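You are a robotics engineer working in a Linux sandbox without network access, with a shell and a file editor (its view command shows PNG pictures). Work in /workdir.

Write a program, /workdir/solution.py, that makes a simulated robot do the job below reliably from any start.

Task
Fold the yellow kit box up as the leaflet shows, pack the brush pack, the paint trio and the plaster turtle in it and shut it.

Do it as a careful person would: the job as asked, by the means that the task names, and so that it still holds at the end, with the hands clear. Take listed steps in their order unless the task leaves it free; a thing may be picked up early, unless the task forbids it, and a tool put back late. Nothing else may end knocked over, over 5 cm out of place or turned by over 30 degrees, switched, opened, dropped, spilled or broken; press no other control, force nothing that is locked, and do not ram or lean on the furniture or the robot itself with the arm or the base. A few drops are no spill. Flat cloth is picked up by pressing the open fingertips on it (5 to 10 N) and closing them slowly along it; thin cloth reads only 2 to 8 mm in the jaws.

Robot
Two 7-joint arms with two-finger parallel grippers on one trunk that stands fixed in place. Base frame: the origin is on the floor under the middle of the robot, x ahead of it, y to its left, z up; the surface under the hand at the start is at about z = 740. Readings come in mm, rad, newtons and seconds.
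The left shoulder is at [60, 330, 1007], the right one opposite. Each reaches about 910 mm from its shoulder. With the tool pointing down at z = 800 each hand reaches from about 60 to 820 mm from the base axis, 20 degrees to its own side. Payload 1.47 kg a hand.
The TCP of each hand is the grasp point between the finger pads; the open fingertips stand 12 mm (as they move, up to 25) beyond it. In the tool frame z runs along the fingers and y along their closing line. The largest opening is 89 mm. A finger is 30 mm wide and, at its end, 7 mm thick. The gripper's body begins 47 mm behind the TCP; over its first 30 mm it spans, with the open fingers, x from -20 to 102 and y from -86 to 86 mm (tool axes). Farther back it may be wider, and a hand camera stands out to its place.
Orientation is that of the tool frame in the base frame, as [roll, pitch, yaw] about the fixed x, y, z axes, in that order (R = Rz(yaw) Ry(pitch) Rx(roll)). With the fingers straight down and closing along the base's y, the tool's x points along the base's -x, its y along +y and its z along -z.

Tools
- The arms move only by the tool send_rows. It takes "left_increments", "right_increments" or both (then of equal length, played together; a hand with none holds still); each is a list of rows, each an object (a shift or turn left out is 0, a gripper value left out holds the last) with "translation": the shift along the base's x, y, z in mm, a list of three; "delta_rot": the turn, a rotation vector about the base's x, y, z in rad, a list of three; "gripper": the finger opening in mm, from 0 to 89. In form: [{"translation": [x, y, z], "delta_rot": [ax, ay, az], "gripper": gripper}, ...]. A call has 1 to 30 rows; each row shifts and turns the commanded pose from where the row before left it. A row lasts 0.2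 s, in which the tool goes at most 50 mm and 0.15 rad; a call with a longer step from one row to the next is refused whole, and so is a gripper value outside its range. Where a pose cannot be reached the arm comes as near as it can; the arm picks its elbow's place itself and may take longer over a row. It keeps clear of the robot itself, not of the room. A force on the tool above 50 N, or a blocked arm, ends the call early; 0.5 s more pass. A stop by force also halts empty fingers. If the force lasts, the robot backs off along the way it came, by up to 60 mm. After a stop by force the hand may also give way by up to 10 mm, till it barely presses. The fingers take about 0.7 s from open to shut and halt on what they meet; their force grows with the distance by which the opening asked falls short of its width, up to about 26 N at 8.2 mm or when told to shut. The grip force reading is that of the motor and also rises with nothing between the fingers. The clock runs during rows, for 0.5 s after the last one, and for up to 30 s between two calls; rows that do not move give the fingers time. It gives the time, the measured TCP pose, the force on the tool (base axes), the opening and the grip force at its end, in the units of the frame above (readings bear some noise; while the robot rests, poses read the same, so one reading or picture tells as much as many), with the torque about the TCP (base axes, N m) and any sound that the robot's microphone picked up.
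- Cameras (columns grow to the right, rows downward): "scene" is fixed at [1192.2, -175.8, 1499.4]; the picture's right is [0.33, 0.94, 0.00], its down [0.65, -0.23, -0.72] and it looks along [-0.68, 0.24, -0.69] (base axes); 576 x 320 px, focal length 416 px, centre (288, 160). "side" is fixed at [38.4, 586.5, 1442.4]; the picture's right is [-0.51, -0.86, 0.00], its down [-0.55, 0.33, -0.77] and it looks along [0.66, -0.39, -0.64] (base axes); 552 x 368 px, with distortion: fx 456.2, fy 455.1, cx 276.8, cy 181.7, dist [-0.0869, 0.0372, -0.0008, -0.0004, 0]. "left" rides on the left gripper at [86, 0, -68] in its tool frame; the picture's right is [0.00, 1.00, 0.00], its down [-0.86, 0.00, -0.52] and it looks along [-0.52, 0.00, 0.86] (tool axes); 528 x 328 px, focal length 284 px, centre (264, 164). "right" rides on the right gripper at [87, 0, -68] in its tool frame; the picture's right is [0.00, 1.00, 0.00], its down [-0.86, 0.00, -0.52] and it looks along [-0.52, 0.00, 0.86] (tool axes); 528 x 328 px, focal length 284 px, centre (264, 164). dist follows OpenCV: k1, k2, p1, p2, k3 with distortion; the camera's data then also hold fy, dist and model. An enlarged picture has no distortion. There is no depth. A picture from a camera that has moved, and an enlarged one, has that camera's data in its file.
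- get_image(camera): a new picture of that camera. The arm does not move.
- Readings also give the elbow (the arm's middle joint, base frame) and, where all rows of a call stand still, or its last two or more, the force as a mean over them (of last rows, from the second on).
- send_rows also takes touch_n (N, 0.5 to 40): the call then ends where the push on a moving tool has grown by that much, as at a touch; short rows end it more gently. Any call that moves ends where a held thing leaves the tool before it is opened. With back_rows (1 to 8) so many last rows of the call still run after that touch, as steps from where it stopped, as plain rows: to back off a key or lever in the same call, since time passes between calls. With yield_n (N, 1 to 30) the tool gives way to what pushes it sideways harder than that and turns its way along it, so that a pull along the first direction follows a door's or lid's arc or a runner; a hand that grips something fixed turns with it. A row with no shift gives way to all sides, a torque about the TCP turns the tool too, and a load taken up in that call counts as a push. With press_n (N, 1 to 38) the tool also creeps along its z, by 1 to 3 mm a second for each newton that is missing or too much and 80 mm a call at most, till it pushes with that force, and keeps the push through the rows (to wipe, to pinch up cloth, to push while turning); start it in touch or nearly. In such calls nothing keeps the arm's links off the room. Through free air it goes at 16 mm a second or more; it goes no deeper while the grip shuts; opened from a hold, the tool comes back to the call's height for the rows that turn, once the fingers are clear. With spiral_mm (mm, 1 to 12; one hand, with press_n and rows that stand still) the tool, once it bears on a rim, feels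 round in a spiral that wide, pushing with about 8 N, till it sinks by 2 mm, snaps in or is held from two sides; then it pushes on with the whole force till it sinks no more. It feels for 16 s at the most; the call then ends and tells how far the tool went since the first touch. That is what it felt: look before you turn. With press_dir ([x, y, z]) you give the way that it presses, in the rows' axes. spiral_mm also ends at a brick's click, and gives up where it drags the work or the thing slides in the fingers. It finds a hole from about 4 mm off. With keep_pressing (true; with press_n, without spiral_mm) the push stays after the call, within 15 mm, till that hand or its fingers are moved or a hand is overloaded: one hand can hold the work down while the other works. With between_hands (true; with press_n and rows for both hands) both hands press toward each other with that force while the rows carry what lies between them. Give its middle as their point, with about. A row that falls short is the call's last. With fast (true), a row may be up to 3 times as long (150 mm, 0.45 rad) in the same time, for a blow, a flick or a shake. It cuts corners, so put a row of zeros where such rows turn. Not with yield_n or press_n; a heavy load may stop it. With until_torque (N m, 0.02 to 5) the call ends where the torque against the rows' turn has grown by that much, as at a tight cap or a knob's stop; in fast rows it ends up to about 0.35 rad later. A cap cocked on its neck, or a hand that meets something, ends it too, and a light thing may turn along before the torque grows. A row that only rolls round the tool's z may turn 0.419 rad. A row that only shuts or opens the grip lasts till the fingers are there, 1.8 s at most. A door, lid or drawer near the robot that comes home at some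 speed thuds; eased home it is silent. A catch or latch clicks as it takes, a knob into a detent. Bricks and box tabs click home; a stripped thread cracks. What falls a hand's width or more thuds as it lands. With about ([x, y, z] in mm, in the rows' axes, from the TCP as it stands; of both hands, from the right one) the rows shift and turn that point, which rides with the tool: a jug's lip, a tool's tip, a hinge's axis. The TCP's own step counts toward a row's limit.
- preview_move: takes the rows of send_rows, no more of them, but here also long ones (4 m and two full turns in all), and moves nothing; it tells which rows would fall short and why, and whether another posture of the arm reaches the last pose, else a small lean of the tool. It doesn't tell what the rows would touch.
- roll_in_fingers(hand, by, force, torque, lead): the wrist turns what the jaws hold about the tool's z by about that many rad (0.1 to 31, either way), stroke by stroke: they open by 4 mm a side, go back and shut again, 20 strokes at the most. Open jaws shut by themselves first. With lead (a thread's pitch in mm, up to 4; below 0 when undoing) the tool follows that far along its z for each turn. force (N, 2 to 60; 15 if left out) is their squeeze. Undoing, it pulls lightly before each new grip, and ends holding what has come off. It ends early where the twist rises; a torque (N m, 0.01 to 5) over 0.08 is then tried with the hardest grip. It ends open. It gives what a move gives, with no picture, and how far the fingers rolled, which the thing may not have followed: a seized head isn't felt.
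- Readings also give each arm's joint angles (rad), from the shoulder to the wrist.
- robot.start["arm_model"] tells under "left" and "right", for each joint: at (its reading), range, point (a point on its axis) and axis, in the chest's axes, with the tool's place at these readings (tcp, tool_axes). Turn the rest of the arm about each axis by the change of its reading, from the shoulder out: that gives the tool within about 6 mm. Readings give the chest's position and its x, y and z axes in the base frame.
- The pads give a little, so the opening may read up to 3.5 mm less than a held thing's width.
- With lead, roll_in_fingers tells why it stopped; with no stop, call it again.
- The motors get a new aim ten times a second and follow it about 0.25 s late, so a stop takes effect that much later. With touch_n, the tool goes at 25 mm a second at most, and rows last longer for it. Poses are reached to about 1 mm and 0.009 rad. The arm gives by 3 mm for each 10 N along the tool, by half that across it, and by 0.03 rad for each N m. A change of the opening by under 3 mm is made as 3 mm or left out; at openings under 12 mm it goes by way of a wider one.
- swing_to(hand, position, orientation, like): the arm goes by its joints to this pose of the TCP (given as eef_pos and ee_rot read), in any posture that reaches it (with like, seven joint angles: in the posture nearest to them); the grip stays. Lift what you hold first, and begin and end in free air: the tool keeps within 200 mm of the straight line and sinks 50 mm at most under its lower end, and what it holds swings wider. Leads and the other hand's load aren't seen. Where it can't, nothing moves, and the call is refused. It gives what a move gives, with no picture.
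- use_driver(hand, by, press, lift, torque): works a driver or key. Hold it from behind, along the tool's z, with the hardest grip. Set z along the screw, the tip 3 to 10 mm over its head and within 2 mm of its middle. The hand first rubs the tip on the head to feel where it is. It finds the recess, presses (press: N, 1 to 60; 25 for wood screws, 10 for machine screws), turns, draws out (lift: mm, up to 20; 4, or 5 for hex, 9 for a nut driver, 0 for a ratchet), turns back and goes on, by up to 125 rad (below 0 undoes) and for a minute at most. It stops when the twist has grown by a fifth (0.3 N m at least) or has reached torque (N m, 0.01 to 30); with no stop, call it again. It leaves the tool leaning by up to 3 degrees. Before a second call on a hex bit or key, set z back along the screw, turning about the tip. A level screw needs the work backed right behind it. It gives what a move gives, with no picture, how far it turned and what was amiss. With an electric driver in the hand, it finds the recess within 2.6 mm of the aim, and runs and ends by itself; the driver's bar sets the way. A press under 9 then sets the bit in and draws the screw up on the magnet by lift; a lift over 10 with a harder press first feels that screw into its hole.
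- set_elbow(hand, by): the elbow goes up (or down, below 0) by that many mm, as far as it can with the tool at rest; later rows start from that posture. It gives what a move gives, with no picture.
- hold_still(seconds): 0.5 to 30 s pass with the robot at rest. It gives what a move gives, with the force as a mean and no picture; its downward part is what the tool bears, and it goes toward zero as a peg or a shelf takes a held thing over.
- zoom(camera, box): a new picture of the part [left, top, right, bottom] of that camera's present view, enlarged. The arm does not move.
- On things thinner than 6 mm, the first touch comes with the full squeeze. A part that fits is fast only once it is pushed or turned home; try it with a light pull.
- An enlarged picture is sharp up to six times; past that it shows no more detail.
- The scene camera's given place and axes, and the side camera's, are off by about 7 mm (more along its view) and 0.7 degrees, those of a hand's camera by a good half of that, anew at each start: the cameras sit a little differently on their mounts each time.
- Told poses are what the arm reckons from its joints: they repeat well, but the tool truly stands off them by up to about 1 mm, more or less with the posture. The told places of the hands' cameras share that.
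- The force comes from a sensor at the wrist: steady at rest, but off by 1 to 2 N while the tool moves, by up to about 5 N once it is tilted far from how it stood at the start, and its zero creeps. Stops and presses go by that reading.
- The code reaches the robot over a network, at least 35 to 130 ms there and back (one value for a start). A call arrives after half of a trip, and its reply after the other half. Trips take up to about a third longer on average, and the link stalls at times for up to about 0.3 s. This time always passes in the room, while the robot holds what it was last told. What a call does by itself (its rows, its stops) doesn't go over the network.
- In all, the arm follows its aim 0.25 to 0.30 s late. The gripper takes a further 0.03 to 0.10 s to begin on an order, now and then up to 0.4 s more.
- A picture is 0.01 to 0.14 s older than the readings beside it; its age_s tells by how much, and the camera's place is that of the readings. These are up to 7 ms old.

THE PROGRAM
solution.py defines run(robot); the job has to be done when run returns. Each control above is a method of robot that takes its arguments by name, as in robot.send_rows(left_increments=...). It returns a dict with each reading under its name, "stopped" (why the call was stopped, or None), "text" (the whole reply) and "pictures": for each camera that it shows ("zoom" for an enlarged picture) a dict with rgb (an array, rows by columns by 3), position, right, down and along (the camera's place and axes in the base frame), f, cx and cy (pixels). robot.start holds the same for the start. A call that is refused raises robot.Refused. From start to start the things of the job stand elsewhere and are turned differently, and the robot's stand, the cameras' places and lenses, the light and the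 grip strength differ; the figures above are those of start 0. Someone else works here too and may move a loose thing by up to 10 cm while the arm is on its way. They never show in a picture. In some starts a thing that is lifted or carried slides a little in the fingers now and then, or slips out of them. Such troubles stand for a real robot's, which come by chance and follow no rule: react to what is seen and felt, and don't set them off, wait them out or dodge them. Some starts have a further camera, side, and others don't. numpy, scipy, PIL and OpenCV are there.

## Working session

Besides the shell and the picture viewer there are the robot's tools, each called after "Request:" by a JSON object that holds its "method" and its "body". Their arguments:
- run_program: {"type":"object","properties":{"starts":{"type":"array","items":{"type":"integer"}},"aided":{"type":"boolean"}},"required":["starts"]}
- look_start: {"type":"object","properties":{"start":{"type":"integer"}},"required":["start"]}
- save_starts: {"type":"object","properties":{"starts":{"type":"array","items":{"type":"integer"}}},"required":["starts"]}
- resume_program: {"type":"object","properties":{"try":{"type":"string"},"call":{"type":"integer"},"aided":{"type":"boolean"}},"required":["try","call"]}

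Start 0 reads:
t: 0.0
left_eef_pos: [422.5, 189.1, 1006.3]
left_ee_rot: [3.141, 0.0, 3.142]
left_wrist_force: [0.0, 0.0, 0.0]
left_wrist_torque: [0.0, 0.0, 0.0]
left_grip_width: 88.7
left_grip_force: 0.0
left_joint angles: [0.67, -0.305, -0.267, 2.227, -0.086, 1.211, -2.697]
left_elbow: [37.2, 365.9, 1302.0]
right_eef_pos: [433.4, -160.8, 1026.0]
right_ee_rot: [-3.141, -0.002, -3.141]
right_wrist_force: [0.0, 0.0, 0.0]
right_wrist_torque: [0.0, 0.0, 0.0]
right_grip_width: 88.7
right_grip_force: 0.1
right_joint angles: [1.447, -0.386, -0.878, 2.101, -0.304, 1.307, -2.454]
right_elbow: [90.0, -414.0, 1291.0]
chest position: [-0.0, 0.1, 1007.1]
chest axes: [[1.0, -0.0002, 0.0], [0.0002, 1.0, 0.0], [0.0, 0.0, 1.0]]
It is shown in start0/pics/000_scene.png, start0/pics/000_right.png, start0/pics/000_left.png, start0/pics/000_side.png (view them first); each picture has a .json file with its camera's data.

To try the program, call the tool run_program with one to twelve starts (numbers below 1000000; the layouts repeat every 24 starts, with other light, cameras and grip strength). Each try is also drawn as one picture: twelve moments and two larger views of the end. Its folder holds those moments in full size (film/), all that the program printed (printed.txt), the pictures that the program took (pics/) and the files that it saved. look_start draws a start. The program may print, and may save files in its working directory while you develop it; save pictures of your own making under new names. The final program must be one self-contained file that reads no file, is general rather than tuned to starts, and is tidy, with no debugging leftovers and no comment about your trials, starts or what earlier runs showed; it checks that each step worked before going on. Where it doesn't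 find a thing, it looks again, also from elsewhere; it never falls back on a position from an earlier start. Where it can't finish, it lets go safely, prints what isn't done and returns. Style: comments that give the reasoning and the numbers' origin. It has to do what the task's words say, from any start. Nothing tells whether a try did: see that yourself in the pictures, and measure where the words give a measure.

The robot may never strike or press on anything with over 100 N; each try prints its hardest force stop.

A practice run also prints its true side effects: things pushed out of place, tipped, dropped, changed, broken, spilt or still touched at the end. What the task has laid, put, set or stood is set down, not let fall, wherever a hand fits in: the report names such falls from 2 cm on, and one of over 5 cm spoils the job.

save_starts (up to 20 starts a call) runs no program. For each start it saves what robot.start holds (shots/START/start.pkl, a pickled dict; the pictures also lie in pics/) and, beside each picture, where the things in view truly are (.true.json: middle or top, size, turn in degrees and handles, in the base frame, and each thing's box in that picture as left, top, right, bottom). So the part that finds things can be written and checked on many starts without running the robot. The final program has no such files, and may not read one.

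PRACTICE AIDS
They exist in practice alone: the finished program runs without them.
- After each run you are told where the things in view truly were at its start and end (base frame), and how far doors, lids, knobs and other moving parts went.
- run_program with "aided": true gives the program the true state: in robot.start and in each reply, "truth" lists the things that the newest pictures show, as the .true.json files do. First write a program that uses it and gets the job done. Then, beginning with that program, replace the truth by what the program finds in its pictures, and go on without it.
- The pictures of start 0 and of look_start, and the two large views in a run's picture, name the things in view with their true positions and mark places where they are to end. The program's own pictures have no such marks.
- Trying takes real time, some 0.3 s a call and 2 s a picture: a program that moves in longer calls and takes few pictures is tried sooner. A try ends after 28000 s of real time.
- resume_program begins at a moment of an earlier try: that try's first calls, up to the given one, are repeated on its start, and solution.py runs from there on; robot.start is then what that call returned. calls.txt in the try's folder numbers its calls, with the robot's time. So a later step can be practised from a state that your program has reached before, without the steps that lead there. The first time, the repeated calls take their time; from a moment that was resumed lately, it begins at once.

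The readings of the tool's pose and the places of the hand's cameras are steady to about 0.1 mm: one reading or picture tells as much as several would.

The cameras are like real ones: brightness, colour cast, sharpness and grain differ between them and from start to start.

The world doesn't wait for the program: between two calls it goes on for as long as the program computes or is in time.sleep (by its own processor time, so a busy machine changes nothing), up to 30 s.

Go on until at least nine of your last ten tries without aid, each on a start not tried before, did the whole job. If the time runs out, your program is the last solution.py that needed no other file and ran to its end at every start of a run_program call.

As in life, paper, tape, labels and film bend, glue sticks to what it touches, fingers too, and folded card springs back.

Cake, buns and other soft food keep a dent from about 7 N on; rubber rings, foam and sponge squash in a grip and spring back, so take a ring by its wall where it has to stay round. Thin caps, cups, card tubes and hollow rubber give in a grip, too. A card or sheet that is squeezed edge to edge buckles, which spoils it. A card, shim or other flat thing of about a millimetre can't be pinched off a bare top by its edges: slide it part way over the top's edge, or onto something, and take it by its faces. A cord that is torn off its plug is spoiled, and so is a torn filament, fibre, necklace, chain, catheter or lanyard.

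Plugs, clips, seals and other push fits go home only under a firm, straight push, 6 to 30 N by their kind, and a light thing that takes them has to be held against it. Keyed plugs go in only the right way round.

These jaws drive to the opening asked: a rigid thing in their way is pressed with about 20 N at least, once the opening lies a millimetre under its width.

```bash
cd /workdir; ls -laR . | head -50; for f in start0/pics/*.json; do echo $f; cat $f; echo; done; nproc; free -g; python3 -V; pip list 2>/dev/null
```

```text
.:
total 16
drwxr-xr-x  4 agent agent 4096 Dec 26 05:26 .
drwxr-xr-x 22 root  root  4096 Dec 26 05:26 ..
drwxr-xr-x  2 agent agent 4096 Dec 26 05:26 pics
drwxr-xr-x  3 agent agent 4096 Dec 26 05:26 start0

./pics:
total 8
drwxr-xr-x 2 agent agent 4096 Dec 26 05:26 .
drwxr-xr-x 4 agent agent 4096 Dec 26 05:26 ..

./start0:
total 12
drwxr-xr-x 3 agent agent 4096 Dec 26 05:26 .
drwxr-xr-x 4 agent agent 4096 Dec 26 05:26 ..
drwxr-xr-x 2 agent agent 4096 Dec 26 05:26 pics

./start0/pics:
total 1064
drwxr-xr-x 2 agent agent   4096 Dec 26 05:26 .
drwxr-xr-x 3 agent agent   4096 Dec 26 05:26 ..
-rw-r--r-- 1 agent agent    192 Jan  1  1970 000_left.json
-rw-r--r-- 1 agent agent 241394 Jan  1  1970 000_left.png
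-rw-r--r-- 1 agent agent    194 Jan  1  1970 000_right.json
-rw-r--r-- 1 agent agent 206118 Jan  1  1970 000_right.png
-rw-r--r-- 1 agent agent    195 Jan  1  1970 000_scene.json
-rw-r--r-- 1 agent agent 323791 Jan  1  1970 000_scene.png
-rw-r--r-- 1 agent agent    275 Jan  1  1970 000_side.json
-rw-r--r-- 1 agent agent 282806 Jan  1  1970 000_side.png
start0/pics/000_left.json
{"position": [335.7, 188.4, 1074.6], "right": [-0.001, 1.0, -0.0002], "down": [0.8562, 0.001, 0.5166], "along": [0.5166, 0.0003, -0.8562], "f": 284.5, "cx": 264.0, "cy": 164.0, "age_s": 0.036}
start0/pics/000_right.json
{"position": [346.7, -161.7, 1094.0], "right": [-0.0007, 1.0, 0.0003], "down": [0.8568, 0.0005, 0.5156], "along": [0.5156, 0.0006, -0.8568], "f": 284.5, "cx": 264.0, "cy": 164.0, "age_s": 0.028}
start0/pics/000_scene.json
{"position": [1192.2, -175.8, 1499.4], "right": [0.3317, 0.9434, 0.0], "down": [0.6528, -0.2295, -0.7219], "along": [-0.681, 0.2394, -0.692], "f": 415.9, "cx": 288.0, "cy": 160.0, "age_s": 0.043}
start0/pics/000_side.json
{"position": [38.4, 586.5, 1442.4], "right": [-0.5093, -0.8606, 0.0], "down": [-0.5497, 0.3253, -0.7694], "along": [0.6622, -0.3919, -0.6387], "f": 456.2, "cx": 276.8, "cy": 181.7, "fy": 455.1, "dist": [-0.0869, 0.0372, -0.0008, -0.0004, 0], "model": "radial", "age_s": 0.04}
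2
               total        used        free      shared  buff/cache   available
Mem:               3           0           3           0           0           3
Swap:              0           0           0
Python 3.13.15
```

View /workdir/start0/pics/000_scene.png

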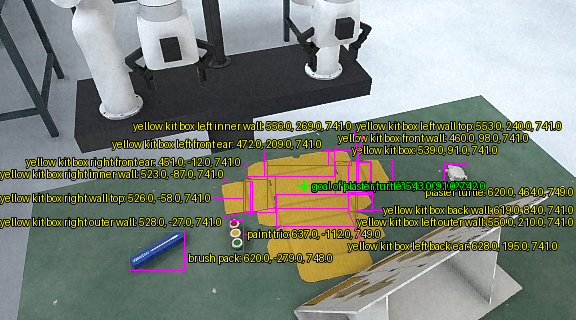

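View /workdir/start0/pics/000_side.png

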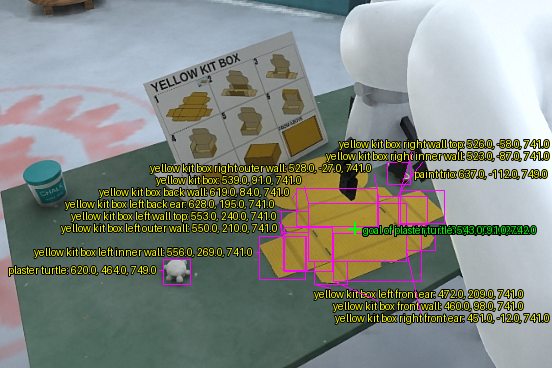

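View /workdir/start0/pics/000_left.png

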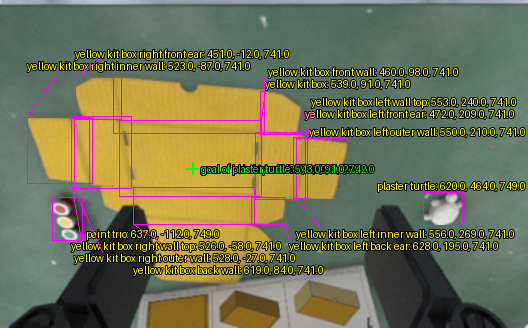

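View /workdir/start0/pics/000_right.png

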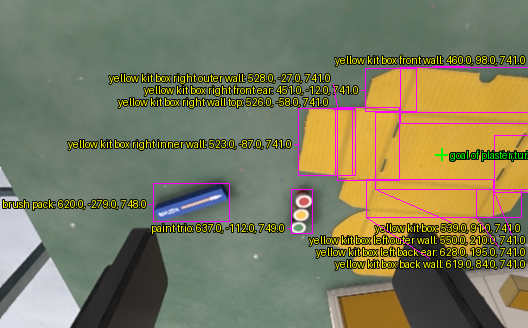

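Request:
{"method": "save_starts", "body": {"starts": [0,1,2,3,4,5,6,7,8,9,10,11]}}

```text
shots/0: start.pkl, pics/000_scene.true.json, pics/000_right.true.json, pics/000_left.true.json, pics/000_side.true.json
shots/1: start.pkl, pics/000_scene.true.json, pics/000_right.true.json, pics/000_left.true.json, pics/000_side.true.json
shots/2: start.pkl, pics/000_scene.true.json, pics/000_right.true.json, pics/000_left.true.json, pics/000_side.true.json
shots/3: start.pkl, pics/000_scene.true.json, pics/000_right.true.json, pics/000_left.true.json, pics/000_side.true.json
shots/4: start.pkl, pics/000_scene.true.json, pics/000_right.true.json, pics/000_left.true.json, pics/000_side.true.json
shots/5: start.pkl, pics/000_scene.true.json, pics/000_right.true.json, pics/000_left.true.json, pics/000_side.true.json
shots/6: start.pkl, pics/000_scene.true.json, pics/000_right.true.json, pics/000_left.true.json, pics/000_side.true.json
shots/7: start.pkl, pics/000_scene.true.json, pics/000_right.true.json, pics/000_left.true.json, pics/000_side.true.json
shots/8: start.pkl, pics/000_scene.true.json, pics/000_right.true.json, pics/000_left.true.json, pics/000_side.true.json
shots/9: start.pkl, pics/000_scene.true.json, pics/000_right.true.json, pics/000_left.true.json, pics/000_side.true.json
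shots/10: start.pkl, pics/000_scene.true.json, pics/000_right.true.json, pics/000_left.true.json, pics/000_side.true.json
shots/11: start.pkl, pics/000_scene.true.json, pics/000_right.true.json, pics/000_left.true.json, pics/000_side.true.json
```

```bash
cd /workdir; ls -R shots | head -40; python3 -c "
import numpy, scipy, cv2, PIL
print(numpy.__version__, scipy.__version__, cv2.__version__, PIL.__version__)
try:
    import matplotlib; print(matplotlib.__version__)
except Exception as e: print(e)
try:
    import mujoco; print(mujoco.__version__)
except Exception as e: print(e)
"
```

```text
shots:
0
1
10
11
2
3
4
5
6
7
8
9

shots/0:
pics
start.pkl

shots/0/pics:
000_left.json
000_left.png
000_left.true.json
000_right.json
000_right.png
000_right.true.json
000_scene.json
000_scene.png
000_scene.true.json
000_side.json
000_side.png
000_side.true.json

shots/1:
pics
start.pkl

shots/1/pics:
000_left.json
000_left.png
000_left.true.json
2.3.5 1.16.1 4.12.0 12.3.0
No module named 'matplotlib'
3.10.0
```

```bash
cd /workdir; cat shots/0/pics/000_left.true.json; echo; python3 -c "
import pickle
d=pickle.load(open('shots/0/start.pkl','rb'))
for k,v in d.items():
    if k=='pictures':
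        for c,p in v.items(): print(c,{a:(b if a!='rgb' else b.shape) for a,b in p.items()})
    else: print(k,v)
"
```

```text
{"time_s": 0.0, "things": [{"name": "yellow kit box", "centre": [539.0, 91.0, 741.0], "size": [181.0, 104.0, 2.0], "yaw": -95.0, "tilt": 0, "foot_top_z": [740.0, 742.0], "box": [119, 120, 261, 196]}, {"name": "brush pack", "centre": [620.0, -279.0, 748.0], "size": [115.0, 22.0, 16.0], "yaw": 111.0, "tilt": 0, "foot_top_z": [740.0, 756.0]}, {"name": "yellow kit box inside", "top": [543.0, 91.0, 742.0], "size": [142.0, 78.0], "yaw": -95.0}, {"name": "paint trio", "centre": [637.0, -112.0, 749.0], "size": [74.0, 22.0, 18.0], "yaw": 174.0, "tilt": 0, "foot_top_z": [740.0, 758.0], "box": [52, 197, 82, 240]}, {"name": "plaster turtle", "centre": [620.0, 464.0, 749.0], "size": [57.0, 48.0, 19.0], "yaw": 172.0, "tilt": 0, "foot_top_z": [740.0, 759.0], "box": [423, 192, 462, 225]}, {"name": "yellow kit box left front ear", "centre": [472.0, 209.0, 741.0], "handles": [[477.0, 226.0, 741.0]], "moves": "turns", "axis": [1.0, -0.09, 0.0], "pivot": [467.0, 187.0, 741.0], "now": -0.0, "shut_open": [90.0, 0.0], "box": [260, 91, 301, 134]}, {"name": "yellow kit box front wall", "centre": [460.0, 98.0, 741.0], "moves": "turns", "axis": [0.09, 1.0, 0.0], "pivot": [488.0, 96.0, 741.0], "now": 0.0, "shut_open": [90.0, 0.0], "box": [113, 77, 264, 133]}, {"name": "yellow kit box left outer wall", "centre": [550.0, 210.0, 741.0], "moves": "turns", "axis": [1.0, -0.09, 0.0], "pivot": [548.0, 182.0, 741.0], "now": 0.0, "shut_open": [90.0, 0.0], "box": [255, 132, 305, 199]}, {"name": "yellow kit box left wall top", "centre": [553.0, 240.0, 741.0], "moves": "turns", "axis": [1.0, -0.09, 0.0], "pivot": [553.0, 237.0, 741.0], "now": -0.0, "shut_open": [90.0, 0.0], "box": [293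, 137, 307, 198]}, {"name": "yellow kit box left inner wall", "centre": [556.0, 269.0, 741.0], "handles": [[558.0, 289.0, 741.0]], "moves": "turns", "axis": [1.0, -0.09, 0.0], "pivot": [553.0, 242.0, 741.0], "now": -0.0, "shut_open": [90.0, 0.0], "box": [296, 138, 347, 199]}, {"name": "yellow kit box right inner wall", "centre": [523.0, -87.0, 741.0], "handles": [[521.0, -107.0, 741.0]], "moves": "turns", "axis": [-1.0, 0.09, 0.0], "pivot": [525.0, -60.0, 741.0], "now": -0.0, "shut_open": [90.0, 0.0], "box": [27, 117, 89, 183]}, {"name": "yellow kit box right wall top", "centre": [526.0, -58.0, 741.0], "moves": "turns", "axis": [-1.0, 0.09, 0.0], "pivot": [526.0, -55.0, 741.0], "now": -0.0, "shut_open": [90.0, 0.0], "box": [71, 118, 92, 183]}, {"name": "yellow kit box right front ear", "centre": [451.0, -12.0, 741.0], "handles": [[453.0, -30.0, 741.0]], "moves": "turns", "axis": [-1.0, 0.09, 0.0], "pivot": [451.0, 10.0, 741.0], "now": -0.0, "shut_open": [90.0, 0.0], "box": [75, 77, 121, 119]}, {"name": "yellow kit box right outer wall", "centre": [528.0, -27.0, 741.0], "moves": "turns", "axis": [-1.0, 0.09, 0.0], "pivot": [531.0, 1.0, 741.0], "now": 0.0, "shut_open": [90.0, 0.0], "box": [74, 116, 131, 188]}, {"name": "yellow kit box left back ear", "centre": [628.0, 195.0, 741.0], "handles": [[625.0, 212.0, 741.0]], "moves": "turns", "axis": [1.0, -0.09, 0.0], "pivot": [628.0, 172.0, 741.0], "now": 0.0, "shut_open": [90.0, 0.0], "box": [251, 197, 285, 224]}, {"name": "yellow kit box back wall", "centre": [619.0, 84.0, 741.0], "moves": "turns", "axis": [-0.09, -1.0, 0.0], "pivot": [591.0, 86.0, 741.0], "now": 0.0, "shut_open": [90.0, 0.0], "box": [133, 187, 254, 224]}]}
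stopped None
text t: 0.0
left_eef_pos: [422.5, 189.1, 1006.3]
left_ee_rot: [3.141, 0.0, 3.142]
left_wrist_force: [0.0, 0.0, 0.0]
left_wrist_torque: [0.0, 0.0, 0.0]
left_grip_width: 88.7
left_grip_force: 0.0
left_joint angles: [0.67, -0.305, -0.267, 2.227, -0.086, 1.211, -2.697]
left_elbow: [37.2, 365.9, 1302.0]
right_eef_pos: [433.4, -160.8, 1026.0]
right_ee_rot: [-3.141, -0.002, -3.141]
right_wrist_force: [0.0, 0.0, 0.0]
right_wrist_torque: [0.0, 0.0, 0.0]
right_grip_width: 88.7
right_grip_force: 0.1
right_joint angles: [1.447, -0.386, -0.878, 2.101, -0.304, 1.307, -2.454]
right_elbow: [90.0, -414.0, 1291.0]
chest position: [-0.0, 0.1, 1007.1]
chest axes: [[1.0, -0.0002, 0.0], [0.0002, 1.0, 0.0], [0.0, 0.0, 1.0]]
t 0.0
left_eef_pos [422.5, 189.1, 1006.3]
left_ee_rot [3.141, 0.0, 3.142]
left_wrist_force [0.0, 0.0, 0.0]
left_wrist_torque [0.0, 0.0, 0.0]
left_grip_width 88.7
left_grip_force 0.0
left_joint angles [0.67, -0.305, -0.267, 2.227, -0.086, 1.211, -2.697]
left_elbow [37.2, 365.9, 1302.0]
right_eef_pos [433.4, -160.8, 1026.0]
right_ee_rot [-3.141, -0.002, -3.141]
right_wrist_force [0.0, 0.0, 0.0]
right_wrist_torque [0.0, 0.0, 0.0]
right_grip_width 88.7
right_grip_force 0.1
right_joint angles [1.447, -0.386, -0.878, 2.101, -0.304, 1.307, -2.454]
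right_elbow [90.0, -414.0, 1291.0]
chest position [-0.0, 0.1, 1007.1]
chest axes [[1.0, -0.0002, 0.0], [0.0002, 1.0, 0.0], [0.0, 0.0, 1.0]]
scene {'position': array([1192.2, -175.8, 1499.4]), 'right': array([0.3317, 0.9434, 0.    ]), 'down': array([ 0.6528, -0.2295, -0.7219]), 'along': array([-0.681 ,  0.2394, -0.692 ]), 'f': 415.9, 'cx': 288.0, 'cy': 160.0, 'age_s': 0.043, 'rgb': (320, 576, 3)}
right {'position': array([ 346.7, -161.7, 1094. ]), 'right': array([-7.e-04,  1.e+00,  3.e-04]), 'down': array([8.568e-01, 5.000e-04, 5.156e-01]), 'along': array([ 5.156e-01,  6.000e-04, -8.568e-01]), 'f': 284.5, 'cx': 264.0, 'cy': 164.0, 'age_s': 0.028, 'rgb': (328, 528, 3)}
left {'position': array([ 335.7,  188.4, 1074.6]), 'right': array([-1.e-03,  1.e+00, -2.e-04]), 'down': array([0.8562, 0.001 , 0.5166]), 'along': array([ 5.166e-01,  3.000e-04, -8.562e-01]), 'f': 284.5, 'cx': 264.0, 'cy': 164.0, 'age_s': 0.036, 'rgb': (328, 528, 3)}
side {'position': array([  38.4,  586.5, 1442.4]), 'right': array([-0.5093, -0.8606,  0.    ]), 'down': array([-0.5497,  0.3253, -0.7694]), 'along': array([ 0.6622, -0.3919, -0.6387]), 'f': 456.2, 'cx': 276.8, 'cy': 181.7, 'fy': 455.1, 'dist': array([-0.0869,  0.0372, -0.0008, -0.0004,  0.    ]), 'model': 'radial', 'age_s': 0.04, 'rgb': (368, 552, 3)}
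arm_model {'left': {'at': [0.67003, -0.30561, -0.26721, 2.22774, -0.08482, 1.21091, -2.69601], 'range': [[-3.05433, 3.05433], [-2.02458, 2.05949], [-3.05433, 3.05433], [-0.05236, 3.15905], [-3.05433, 3.05433], [-1.65806, 3.10669], [-3.05433, 3.05433]], 'point': [[60.0, 330.0, 0.0], [60.0, 330.0, 0.0], [-9.1, 384.8, 279.4], [37.4, 365.6, 294.7], [354.1, 221.9, 246.2], [354.1, 221.9, 246.2], [422.6, 189.3, 149.1]], 'axis': [[0.0, 0.0, -1.0], [0.6211, 0.7838, 0.0], [0.2358, -0.1869, -0.9537], [0.4017, 0.9123, -0.0794], [-0.8447, 0.4026, 0.3526], [0.4302, 0.9027, -0.0002], [0.0005, -0.0001, 1.0]], 'slides': [False, False, False, False, False, False, False], 'tcp': [422.6, 189.3, -0.7], 'tool_axes': [[-1.0, -0.0008, 0.0005], [-0.0008, 1.0, 0.0001], [-0.0005, 0.0001, -1.0]]}, 'right': {'at': [1.44723, -0.38572, -0.8779, 2.10138, -0.30316, 1.30725, -2.45341], 'range': [[-3.05433, 3.05433], [-2.02458, 2.05949], [-3.05433, 3.05433], [-0.05236, 3.15905], [-3.05433, 3.05433], [-1.65806, 3.10669], [-3.05433, 3.05433]], 'point': [[60.0, -330.0, 0.0], [60.0, -330.0, 0.0], [46.4, -439.4, 271.5], [90.3, -413.5, 284.1], [375.2, -209.0, 265.9], [375.2, -209.0, 265.9], [433.7, -160.6, 168.8]], 'axis': [[0.0, 0.0, 1.0], [-0.9924, 0.1232, 0.0], [-0.0464, -0.3734, 0.9265], [-0.546, 0.7862, 0.2895], [0.745, 0.6137, -0.2615], [-0.6356, 0.772, 0.0013], [-0.0016, 0.0004, -1.0]], 'slides': [False, False, False, False, False, False, False], 'tcp': [433.5, -160.6, 19.0], 'tool_axes': [[-1.0, -0.0005, 0.0016], [-0.0005, 1.0, 0.0004], [-0.0016, 0.0004, -1.0]]}}
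```

```bash
cd /workdir; mkdir -p v; python3 -c "
import cv2,numpy as np
ims=[cv2.imread(f'shots/{i}/pics/000_scene.png') for i in range(12)]
print([i.shape for i in ims])
ims=[cv2.resize(i,(576,320)) for i in ims]
cv2.imwrite('v/scenes.png',np.vstack([np.hstack(ims[i*3:i*3+3]) for i in range(4)]))
"; ls shots/*/pics/*side.png
```

```text
[(320, 576, 3), (320, 576, 3), (320, 576, 3), (320, 576, 3), (320, 576, 3), (320, 576, 3), (320, 576, 3), (320, 576, 3), (320, 576, 3), (320, 576, 3), (320, 576, 3), (320, 576, 3)]
shots/0/pics/000_side.png
shots/1/pics/000_side.png
shots/10/pics/000_side.png
shots/11/pics/000_side.png
shots/2/pics/000_side.png
shots/3/pics/000_side.png
shots/4/pics/000_side.png
shots/5/pics/000_side.png
shots/6/pics/000_side.png
shots/7/pics/000_side.png
shots/8/pics/000_side.png
shots/9/pics/000_side.png
```

View /workdir/v/scenes.png

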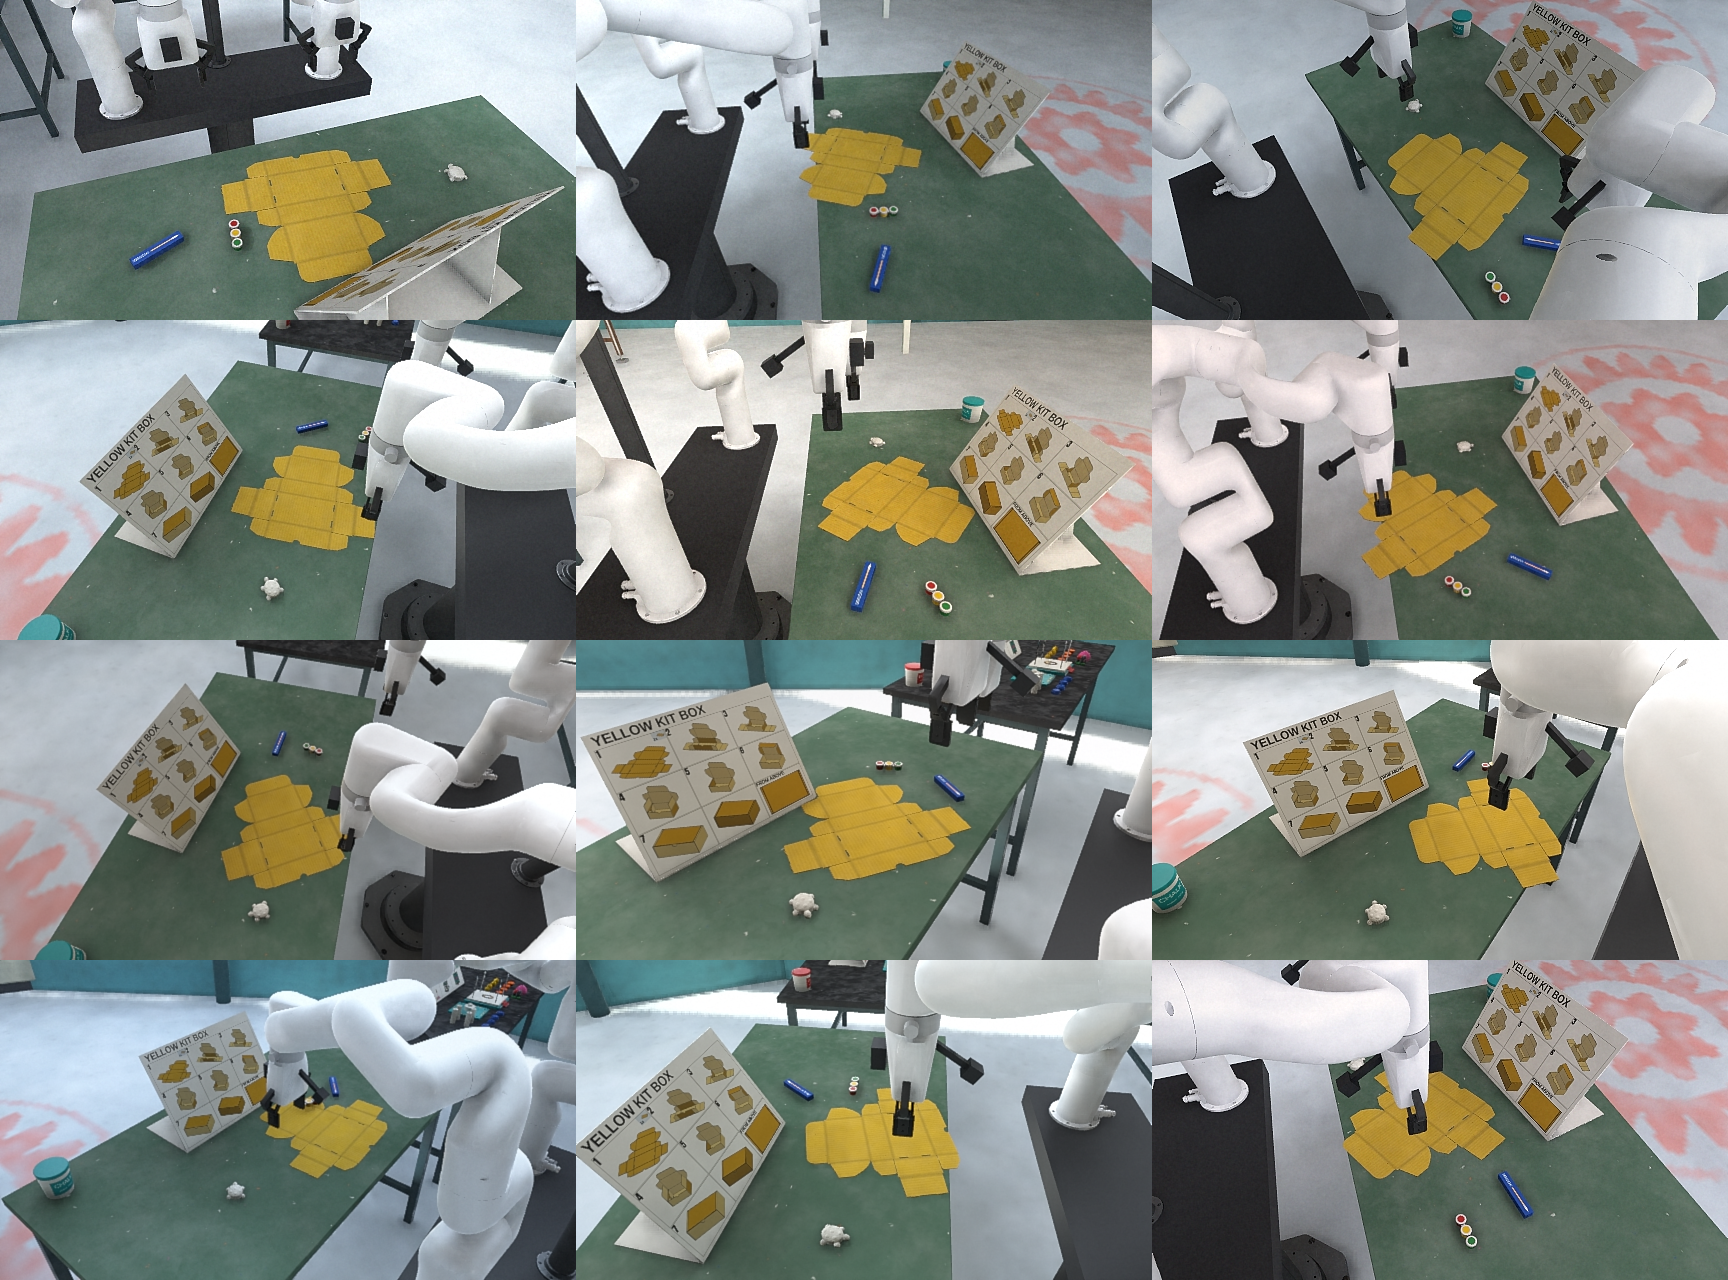

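Request:
{"method": "save_starts", "body": {"starts": [12,13,14,15,16,17,18,19,20,21,22,23]}}

```text
shots/12: start.pkl, pics/000_scene.true.json, pics/000_right.true.json, pics/000_left.true.json, pics/000_side.true.json
shots/13: start.pkl, pics/000_scene.true.json, pics/000_right.true.json, pics/000_left.true.json, pics/000_side.true.json
shots/14: start.pkl, pics/000_scene.true.json, pics/000_right.true.json, pics/000_left.true.json, pics/000_side.true.json
shots/15: start.pkl, pics/000_scene.true.json, pics/000_right.true.json, pics/000_left.true.json, pics/000_side.true.json
shots/16: start.pkl, pics/000_scene.true.json, pics/000_right.true.json, pics/000_left.true.json, pics/000_side.true.json
shots/17: start.pkl, pics/000_scene.true.json, pics/000_right.true.json, pics/000_left.true.json, pics/000_side.true.json
shots/18: start.pkl, pics/000_scene.true.json, pics/000_right.true.json, pics/000_left.true.json, pics/000_side.true.json
shots/19: start.pkl, pics/000_scene.true.json, pics/000_right.true.json, pics/000_left.true.json, pics/000_side.true.json
shots/20: start.pkl, pics/000_scene.true.json, pics/000_right.true.json, pics/000_left.true.json, pics/000_side.true.json
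shots/21: start.pkl, pics/000_scene.true.json, pics/000_right.true.json, pics/000_left.true.json, pics/000_side.true.json
shots/22: start.pkl, pics/000_scene.true.json, pics/000_right.true.json, pics/000_left.true.json, pics/000_side.true.json
shots/23: start.pkl, pics/000_scene.true.json, pics/000_right.true.json, pics/000_left.true.json, pics/000_side.true.json
```

```bash
cd /workdir; cat > tl.py <<'E'
import json,glob,numpy as np
def things(s):
    d={}
    for f in glob.glob(f'shots/{s}/pics/*.true.json'):
        for t in json.load(open(f))['things']:
            d.setdefault(t['name'],t)
    return d
E
python3 -c "
from tl import *
import pickle
names=set()
for s in range(24):
    d=things(s); names|=set(d)
    b=d['yellow kit box']
    c=np.array(b['centre'][:2]); 
    k=[k for k in d if 'front wall' in k]
    bw=d.get('yellow kit box back wall'); fw=d.get('yellow kit box front wall')
    v=np.array(bw['centre'][:2])-c if bw else c-np.array(fw['centre'][:2])
    p=pickle.load(open(f'shots/{s}/start.pkl','rb'))
    print(s,b['centre'],b['size'],b['yaw'],'lid dir %.0f'%np.degrees(np.arctan2(v[1],v[0])),[ (n[:5],d[n]['centre'][:2],d[n]['yaw']) for n in ['brush pack','paint trio','plaster turtle'] if n in d],list(p['pictures']),p['chest position'])
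print(names)
"
```

```text
0 [539.0, 91.0, 741.0] [181.0, 104.0, 2.0] -95.0 lid dir -5 [('brush', [620.0, -279.0], 111.0), ('paint', [637.0, -112.0], 174.0), ('plast', [620.0, 464.0], 172.0)] ['scene', 'right', 'left', 'side'] [-0.0, 0.1, 1007.1]
1 [593.0, 106.0, 741.0] [181.0, 104.0, 2.0] 157.0 lid dir -113 [('brush', [586.0, -363.0], -113.0), ('paint', [623.0, -197.0], 176.0), ('plast', [536.0, 336.0], -46.0)] ['scene', 'right', 'left', 'side'] [-0.1, 0.1, 1007.0]
2 [538.0, -58.0, 741.0] [181.0, 104.0, 2.0] 15.0 lid dir 105 [('brush', [594.0, -276.0], 134.0), ('paint', [425.0, -288.0], -95.0), ('plast', [590.0, 325.0], 37.0)] ['scene', 'right', 'left', 'side'] [0.1, -0.1, 1007.0]
3 [611.0, 27.0, 741.0] [181.0, 104.0, 2.0] -174.0 lid dir -84 [('brush', [684.0, -324.0], -142.0), ('paint', [496.0, -341.0], -108.0), ('plast', [623.0, 270.0], -40.0)] ['scene', 'right', 'left', 'side'] [-0.0, -0.1, 1007.0]
4 [510.0, -16.0, 741.0] [181.0, 104.0, 2.0] -129.0 lid dir -39 [('brush', [445.0, -342.0], 70.0), ('paint', [587.0, -387.0], 108.0), ('plast', [535.0, 275.0], 120.0)] ['scene', 'right', 'left', 'side'] [0.0, 0.0, 1007.0]
5 [539.0, -201.0, 741.0] [181.0, 104.0, 2.0] 27.0 lid dir 117 [('brush', [759.0, -379.0], -41.0), ('paint', [562.0, -403.0], 130.0), ('plast', [717.0, 131.0], -1.0)] ['scene', 'right', 'left', 'side'] [-0.1, -0.1, 1007.2]
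6 [582.0, 88.0, 741.0] [181.0, 104.0, 2.0] -146.0 lid dir -56 [('brush', [726.0, -296.0], -91.0), ('paint', [599.0, -296.0], 166.0), ('plast', [617.0, 304.0], 31.0)] ['scene', 'right', 'left', 'side'] [-0.0, -0.0, 1006.8]
7 [548.0, 30.0, 741.0] [181.0, 104.0, 2.0] -126.0 lid dir -35 [('brush', [501.0, -236.0], 145.0), ('paint', [691.0, -254.0], 29.0), ('plast', [553.0, 285.0], 145.0)] ['scene', 'right', 'left', 'side'] [-0.1, -0.0, 1006.8]
8 [482.0, -216.0, 741.0] [181.0, 104.0, 2.0] -39.0 lid dir 51 [('brush', [735.0, -396.0], 93.0), ('paint', [643.0, -424.0], 53.0), ('plast', [583.0, 197.0], -38.0)] ['scene', 'right', 'left', 'side'] [0.0, 0.0, 1007.1]
9 [532.0, -116.0, 741.0] [181.0, 104.0, 2.0] -87.0 lid dir 3 [('brush', [695.0, -331.0], 130.0), ('paint', [701.0, -184.0], -114.0), ('plast', [614.0, 262.0], -45.0)] ['scene', 'right', 'left', 'side'] [0.1, 0.2, 1006.9]
10 [506.0, -190.0, 741.0] [181.0, 104.0, 2.0] -74.0 lid dir 16 [('brush', [835.0, -331.0], -36.0), ('paint', [675.0, -371.0], 92.0), ('plast', [628.0, 143.0], 177.0)] ['scene', 'right', 'left', 'side'] [-0.1, -0.0, 1007.0]
11 [604.0, 106.0, 741.0] [181.0, 104.0, 2.0] 117.0 lid dir -153 [('brush', [688.0, -213.0], -84.0), ('paint', [551.0, -262.0], 94.0), ('plast', [438.0, 342.0], 35.0)] ['scene', 'right', 'left', 'side'] [-0.0, 0.1, 1006.9]
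12 [590.0, -32.0, 741.0] [181.0, 104.0, 2.0] 148.0 lid dir -122 [('brush', [768.0, -345.0], -139.0), ('paint', [574.0, -314.0], -55.0), ('plast', [672.0, 154.0], 24.0)] ['scene', 'right', 'left', 'side'] [0.0, -0.2, 1006.8]
13 [460.0, 10.0, 741.0] [181.0, 104.0, 2.0] -97.0 lid dir -6 [('brush', [620.0, -250.0], -126.0), ('paint', [428.0, -319.0], 179.0), ('plast', [620.0, 368.0], 134.0)] ['scene', 'right', 'left', 'side'] [-0.0, 0.0, 1007.0]
14 [508.0, 171.0, 741.0] [181.0, 104.0, 2.0] -173.0 lid dir -84 [('brush', [669.0, -300.0], -66.0), ('paint', [571.0, -233.0], 28.0), ('plast', [705.0, 368.0], 30.0)] ['scene', 'right', 'left', 'side'] [0.2, -0.1, 1007.0]
15 [558.0, 35.0, 741.0] [181.0, 104.0, 2.0] -55.0 lid dir 35 [('brush', [681.0, -233.0], 141.0), ('paint', [439.0, -193.0], 19.0), ('plast', [676.0, 311.0], 130.0)] ['scene', 'right', 'left', 'side'] [-0.1, 0.1, 1007.0]
16 [406.0, -30.0, 741.0] [181.0, 104.0, 2.0] -116.0 lid dir -27 [('brush', [619.0, -242.0], 68.0), ('paint', [474.0, -299.0], -92.0), ('plast', [383.0, 315.0], -20.0)] ['scene', 'right', 'left', 'side'] [-0.1, 0.0, 1006.9]
17 [646.0, -32.0, 741.0] [181.0, 104.0, 2.0] 113.0 lid dir -157 [('brush', [734.0, -356.0], -97.0), ('paint', [621.0, -321.0], 135.0), ('plast', [585.0, 272.0], 16.0)] ['scene', 'right', 'left', 'side'] [0.1, -0.1, 1007.0]
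18 [637.0, 67.0, 741.0] [181.0, 104.0, 2.0] 53.0 lid dir 143 [('brush', [663.0, -201.0], -61.0), ('paint', [591.0, -231.0], 81.0), ('plast', [504.0, 350.0], -128.0)] ['scene', 'right', 'left', 'side'] [0.1, -0.2, 1007.1]
19 [578.0, -49.0, 741.0] [181.0, 104.0, 2.0] 65.0 lid dir 156 [('brush', [733.0, -272.0], -142.0), ('paint', [587.0, -420.0], 29.0), ('plast', [469.0, 231.0], 105.0)] ['scene', 'right', 'left', 'side'] [0.1, -0.1, 1007.0]
20 [599.0, -18.0, 741.0] [181.0, 104.0, 2.0] -26.0 lid dir 65 [('brush', [604.0, -223.0], 16.0), ('paint', [767.0, -219.0], -16.0), ('plast', [680.0, 388.0], 76.0)] ['scene', 'right', 'left', 'side'] [-0.1, 0.1, 1007.1]
21 [532.0, -1.0, 741.0] [181.0, 104.0, 2.0] 167.0 lid dir -103 [('brush', [658.0, -302.0], 59.0), ('paint', [429.0, -290.0], -41.0), ('plast', [410.0, 228.0], 47.0)] ['scene', 'right', 'left', 'side'] [-0.1, 0.1, 1007.1]
22 [626.0, -76.0, 741.0] [181.0, 104.0, 2.0] -71.0 lid dir 19 [('brush', [650.0, -423.0], -122.0), ('paint', [504.0, -266.0], -59.0), ('plast', [587.0, 248.0], -142.0)] ['scene', 'right', 'left', 'side'] [0.1, -0.0, 1007.0]
23 [612.0, -47.0, 741.0] [181.0, 104.0, 2.0] 144.0 lid dir -127 [('brush', [702.0, -435.0], -61.0), ('paint', [781.0, -272.0], 64.0), ('plast', [587.0, 356.0], 35.0)] ['scene', 'right', 'left', 'side'] [-0.0, -0.0, 1007.0]
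{'yellow kit box lid', 'yellow kit box left front ear', 'yellow kit box left outer wall', 'yellow kit box right lid wing', 'yellow kit box left inner wall', 'yellow kit box right back ear', 'yellow kit box back wall', 'yellow kit box front wall', 'paint trio', 'yellow kit box right front ear', 'yellow kit box right outer wall', 'yellow kit box tuck flap', 'yellow kit box', 'yellow kit box left wall top', 'yellow kit box left lid wing', 'yellow kit box right wall top', 'yellow kit box right inner wall', 'brush pack', 'yellow kit box left back ear', 'yellow kit box inside', 'plaster turtle'}
```

```bash
cd /workdir; cat > solution.py <<'E'
import numpy as np, cv2, json, pickle
from scipy.spatial.transform import Rotation as Rot
def pose(r,h): return np.array(r[h+'_eef_pos'],float), Rot.from_euler('xyz',r[h+'_ee_rot'])
def run(robot):
    r=robot.start
    print(r.keys()); print(json.dumps(r.get('truth')))
    def go(h,p,R,g=None):
        nonlocal r
        p0,R0=pose(r,h)
        d=np.array(p)-p0; w=(R*R0.inv()).as_rotvec()
        n=int(max(np.linalg.norm(d)/45,np.linalg.norm(w)/.14))+1
        rows=[dict(translation=(d/n).tolist(),delta_rot=(w/n).tolist()) for i in range(n)]
        if g is not None:
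            for x in rows: x['gripper']=g
        r=robot.send_rows(**{h+'_increments':rows})
        print(r['text'], r.keys())
    D=Rot.from_euler('xyz',[np.pi,0,np.pi])
    robot.zoom(camera='side',box=[130,20,340,200])
    go('right',[400,-350,1026],D)
    go('left',[560,80,1000],Rot.from_euler('y',-0.5)*D)
    a=robot.get_image(camera='left'); print(a.keys(), a['text'])
    for b in ([130,40,400,200],[130,140,400,300],[100,20,430,240]):
        robot.zoom(camera='left',box=b)
    go('left',[700,80,1000],Rot.from_euler('y',0.54)*D)
    robot.get_image(camera='left')
    robot.zoom(camera='left',box=[64,0,464,328])
    robot.zoom(camera='scene',box=[200,120,420,300])
E
```

```text
(no output)
```

Request:
{"method": "run_program", "body": {"starts": [0], "aided": true}}

```text
start 0: the program ran to its end; ended at 7 s after 11 calls; force stops 0; side effects: none; picture: runs/003_start0/film.png
truly, at the start (base frame, mm): yellow kit box middle [539.0, 91.0, 741.0], turned -95.0 degrees; brush pack middle [620.0, -279.0, 748.0], turned 111.0 degrees; yellow kit box inside top [543.0, 91.0, 742.0], turned -95.0 degrees; paint trio middle [637.0, -112.0, 749.0], turned 174.0 degrees; plaster turtle middle [620.0, 464.0, 749.0], turned 172.0 degrees; yellow kit box left front ear middle [472.0, 209.0, 741.0], turned to -0.0 degrees (shut 90.0, open 0.0); yellow kit box front wall middle [460.0, 98.0, 741.0], turned to 0.0 degrees (shut 90.0, open 0.0); yellow kit box left outer wall middle [550.0, 210.0, 741.0], turned to 0.0 degrees (shut 90.0, open 0.0); yellow kit box left wall top middle [553.0, 240.0, 741.0], turned to -0.0 degrees (shut 90.0, open 0.0); yellow kit box left inner wall middle [556.0, 269.0, 741.0], turned to -0.0 degrees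 (shut 90.0, open 0.0); yellow kit box right inner wall middle [523.0, -87.0, 741.0], turned to -0.0 degrees (shut 90.0, open 0.0); yellow kit box right wall top middle [526.0, -58.0, 741.0], turned to -0.0 degrees (shut 90.0, open 0.0); yellow kit box right front ear middle [451.0, -12.0, 741.0], turned to -0.0 degrees (shut 90.0, open 0.0); yellow kit box right outer wall middle [528.0, -27.0, 741.0], turned to 0.0 degrees (shut 90.0, open 0.0); yellow kit box left back ear middle [628.0, 195.0, 741.0], turned to 0.0 degrees (shut 90.0, open 0.0); yellow kit box back wall middle [619.0, 84.0, 741.0], turned to 0.0 degrees (shut 90.0, open 0.0)
truly, at the end (base frame, mm): yellow kit box middle [539.0, 91.0, 741.0], turned -95.0 degrees; brush pack middle [620.0, -279.0, 748.0], turned 111.0 degrees; yellow kit box inside top [543.0, 91.0, 742.0], turned -95.0 degrees; paint trio middle [637.0, -112.0, 749.0], turned 174.0 degrees; plaster turtle middle [620.0, 464.0, 749.0], turned 172.0 degrees; yellow kit box back wall middle [619.0, 84.0, 741.0], turned to 0.0 degrees (shut 90.0, open 0.0); yellow kit box lid middle [698.0, 77.0, 741.0], turned to -0.0 degrees (shut 90.0, open 0.0); yellow kit box right back ear middle [607.0, -27.0, 741.0], turned to 0.0 degrees (shut 90.0, open 0.0); yellow kit box right lid wing middle [689.0, -26.0, 741.0], turned to 0.0 degrees (shut 90.0, open 0.0); yellow kit box left lid wing middle [708.0, 179.0, 741.0], turned to 0.0 degrees (shut 90.0, open 0.0); yellow kit box left back ear middle [628.0, 195.0, 741.0], turned to 0.0 degrees (shut 90.0, open 0.0); yellow kit box tuck flap middle [773.0, 70.0, 741.0], turned to -0.0 degrees (shut 90.0, open 0.0); yellow kit box right outer wall middle [528.0, -27.0, 741.0], turned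 to 0.0 degrees (shut 90.0, open 0.0); yellow kit box left outer wall middle [550.0, 210.0, 741.0], turned to 0.0 degrees (shut 90.0, open 0.0); leaflet middle [889.0, 178.0, 873.0], turned -78.0 degrees; yellow kit box right wall top middle [526.0, -58.0, 741.0], turned to -0.0 degrees (shut 90.0, open 0.0)
truly, parts that move: yellow kit box left front ear turns from 90 (shut) to 0 (open) degrees: -0 at the start, -0 to -0 on the way, -0 at the end; yellow kit box front wall turns from 90 (shut) to 0 (open) degrees: 0 at the start, 0 to 0 on the way, 0 at the end; yellow kit box left outer wall turns from 90 (shut) to 0 (open) degrees: 0 at the start, 0 to 0 on the way, 0 at the end; yellow kit box left wall top turns from 90 (shut) to 0 (open) degrees: -0 at the start, -0 to -0 on the way, -0 at the end; yellow kit box left inner wall turns from 90 (shut) to 0 (open) degrees: -0 at the start, -0 to -0 on the way, -0 at the end; yellow kit box right inner wall turns from 90 (shut) to 0 (open) degrees: -0 at the start, -0 to -0 on the way, -0 at the end; yellow kit box right wall top turns from 90 (shut) to 0 (open) degrees: -0 at the start, -0 to -0 on the way, -0 at the end; yellow kit box right front ear turns from 90 (shut) to 0 (open) degrees: -0 at the start, -0 to -0 on the way, -0 at the end
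h: 88.7
left_grip_force: 0.0
left_joint angles: [0.675, 0.009, -0.148, 2.093, -0.412, 0.646, -2.332]
left_elbow: [107.0, 302.0, 1299.8]
right_eef_pos: [400.2, -348.4, 1025.9]
right_ee_rot: [-3.141, 0.0, -3.14]
right_wrist_force: [0.0, 0.0, 0.2]
right_wrist_torque: [0.01, 0.0, 0.0]
right_grip_width: 88.7
right_grip_force: 0.1
right_joint angles: [1.105, -0.812, -0.836, 2.278, -0.569, 1.494, -2.639]
right_elbow: [10.1, -516.0, 1233.9]
left joints allow a turn about the tool's z of: [0.698, -5.236]
chest position: [-0.0, 0.1, 1007.1]
chest axes: [[1.0, 0.0, -0.0001], [0.0, 1.0, 0.0], [0.0001, 0.0, 1.0]] dict_keys(['stopped', 'text', 't', 'left_eef_pos', 'left_ee_rot', 'left_wrist_force', 'left_wrist_torque', 'left_grip_width', 'left_grip_force', 'left_joint angles', 'left_elbow', 'right_eef_pos', 'right_ee_rot', 'right_wrist_force', 'right_wrist_torque', 'right_grip_width', 'right_grip_force', 'right_joint angles', 'right_elbow', "left joints allow a turn about the tool's z of", 'chest position', 'chest axes', 'truth', 'pictures'])
dict_keys(['stopped', 'text', 'taken', 'truth', 'pictures']) taken
t: 6.2
left_eef_pos: [648.2, 79.9, 1000.2]
left_ee_rot: [-3.136, -0.157, 3.138]
left_wrist_force: [0.3, -0.6, 0.1]
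left_wrist_torque: [0.08, 0.03, -0.01]
left_grip_width: 88.7
left_grip_force: 0.0
left_joint angles: [0.4, 0.958, -0.091, 0.48, 0.136, 1.85, -2.775]
left_elbow: [310.0, 229.0, 1131.9]
left hand out of reach, approached as far as the arm can: row 6 (row 6: the arm is stretched; short by 16.0 mm and 0.122 rad)
right_eef_pos: [400.3, -348.3, 1025.9]
right_ee_rot: [-3.141, 0.0, -3.14]
right_wrist_force: [0.0, 0.0, 0.2]
right_wrist_torque: [0.01, 0.0, -0.01]
right_grip_width: 88.7
right_grip_force: 0.0
right_joint angles: [1.105, -0.812, -0.836, 2.278, -0.569, 1.494, -2.641]
right_elbow: [10.1, -516.0, 1233.9]
left joints allow a turn about the tool's z of: [0.349, -5.934]
chest position: [0.1, 0.1, 1007.1]
chest axes: [[1.0, 0.0, 0.0], [0.0, 1.0, 0.0], [0.0, 0.0, 1.0]] dict_keys(['stopped', 'text', 't', 'left_eef_pos', 'left_ee_rot', 'left_wrist_force', 'left_wrist_torque', 'left_grip_width', 'left_grip_force', 'left_joint angles', 'left_elbow', 'left hand out of reach, approached as far as the arm can', 'right_eef_pos', 'right_ee_rot', 'right_wrist_force', 'right_wrist_torque', 'right_grip_width', 'right_grip_force', 'right_joint angles', 'right_elbow', "left joints allow a turn about the tool's z of", 'chest position', 'chest axes', 'truth', 'pictures'])
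```

```bash
cd /workdir; ls -la runs/003_start0 runs/003_start0/*/; cat runs/003_start0/calls.txt; python3 -c "
import cv2,glob
for f in sorted(glob.glob('runs/003_start0/pics/*.png')): print(f,cv2.imread(f).shape)"
```

```text
runs/003_start0:
total 1016
drwxr-xr-x 4 agent agent    4096 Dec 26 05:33 .
drwxr-xr-x 3 agent agent    4096 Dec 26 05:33 ..
-rw-r--r-- 1 agent agent     170 Jan  1  1970 calls.txt
drwxr-xr-x 2 agent agent    4096 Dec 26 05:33 film
-rw-r--r-- 1 agent agent 1007094 Jan  1  1970 film.png
drwxr-xr-x 2 agent agent    4096 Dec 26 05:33 pics
-rw-r--r-- 1 agent agent    7222 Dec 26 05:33 printed.txt
-rw-r--r-- 1 agent agent    1255 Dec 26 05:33 solution.py

runs/003_start0/film/:
total 2792
drwxr-xr-x 2 agent agent   4096 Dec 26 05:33 .
drwxr-xr-x 4 agent agent   4096 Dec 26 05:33 ..
-rw-r--r-- 1 agent agent 256765 Jan  1  1970 00_0s.png
-rw-r--r-- 1 agent agent 256765 Jan  1  1970 01_0s.png
-rw-r--r-- 1 agent agent 256765 Jan  1  1970 02_0s.png
-rw-r--r-- 1 agent agent 215661 Jan  1  1970 03_6s.png
-rw-r--r-- 1 agent agent 215661 Jan  1  1970 04_6s.png
-rw-r--r-- 1 agent agent 215661 Jan  1  1970 05_6s.png
-rw-r--r-- 1 agent agent 215661 Jan  1  1970 06_6s.png
-rw-r--r-- 1 agent agent 215661 Jan  1  1970 07_6s.png
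-rw-r--r-- 1 agent agent 215661 Jan  1  1970 08_6s.png
-rw-r--r-- 1 agent agent 256825 Jan  1  1970 09_7s.png
-rw-r--r-- 1 agent agent 256825 Jan  1  1970 10_7s.png
-rw-r--r-- 1 agent agent 256825 Jan  1  1970 11_7s.png

runs/003_start0/pics/:
total 2980
drwxr-xr-x 2 agent agent   4096 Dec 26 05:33 .
drwxr-xr-x 4 agent agent   4096 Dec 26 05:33 ..
-rw-r--r-- 1 agent agent    192 Jan  1  1970 000_left.json
-rw-r--r-- 1 agent agent 222096 Jan  1  1970 000_left.png
-rw-r--r-- 1 agent agent    194 Jan  1  1970 000_right.json
-rw-r--r-- 1 agent agent 191586 Jan  1  1970 000_right.png
-rw-r--r-- 1 agent agent    195 Jan  1  1970 000_scene.json
-rw-r--r-- 1 agent agent 317106 Jan  1  1970 000_scene.png
-rw-r--r-- 1 agent agent    275 Jan  1  1970 000_side.json
-rw-r--r-- 1 agent agent 266531 Jan  1  1970 000_side.png
-rw-r--r-- 1 agent agent    195 Jan  1  1970 001_zoom.json
-rw-r--r-- 1 agent agent 294901 Jan  1  1970 001_zoom.png
-rw-r--r-- 1 agent agent    191 Jan  1  1970 004_left.json
-rw-r--r-- 1 agent agent 235126 Jan  1  1970 004_left.png
-rw-r--r-- 1 agent agent    193 Jan  1  1970 005_zoom.json
-rw-r--r-- 1 agent agent 218932 Jan  1  1970 005_zoom.png
-rw-r--r-- 1 agent agent    192 Jan  1  1970 006_zoom.json
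-rw-r--r-- 1 agent agent 229815 Jan  1  1970 006_zoom.png
-rw-r--r-- 1 agent agent    192 Jan  1  1970 007_zoom.json
-rw-r--r-- 1 agent agent 224580 Jan  1  1970 007_zoom.png
-rw-r--r-- 1 agent agent    194 Jan  1  1970 010_left.json
-rw-r--r-- 1 agent agent 228409 Jan  1  1970 010_left.png
-rw-r--r-- 1 agent agent    191 Jan  1  1970 011_zoom.json
-rw-r--r-- 1 agent agent 226266 Jan  1  1970 011_zoom.png
-rw-r--r-- 1 agent agent    194 Jan  1  1970 012_zoom.json
-rw-r--r-- 1 agent agent 313571 Jan  1  1970 012_zoom.png
1 0.1 s zoom
2 2.5 s send_rows
3 3.9 s send_rows
4 4.0 s get_image
5 4.1 s zoom
6 4.2 s zoom
7 4.3 s zoom
8 6.2 s send_rows
9 6.3 s get_image
10 6.4 s zoom
11 6.5 s zoom
runs/003_start0/pics/000_left.png (328, 528, 3)
runs/003_start0/pics/000_right.png (328, 528, 3)
runs/003_start0/pics/000_scene.png (320, 576, 3)
runs/003_start0/pics/000_side.png (368, 552, 3)
runs/003_start0/pics/001_zoom.png (372, 552, 3)
runs/003_start0/pics/004_left.png (328, 528, 3)
runs/003_start0/pics/005_zoom.png (328, 528, 3)
runs/003_start0/pics/006_zoom.png (328, 528, 3)
runs/003_start0/pics/007_zoom.png (328, 528, 3)
runs/003_start0/pics/010_left.png (328, 528, 3)
runs/003_start0/pics/011_zoom.png (328, 528, 3)
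runs/003_start0/pics/012_zoom.png (320, 576, 3)
```

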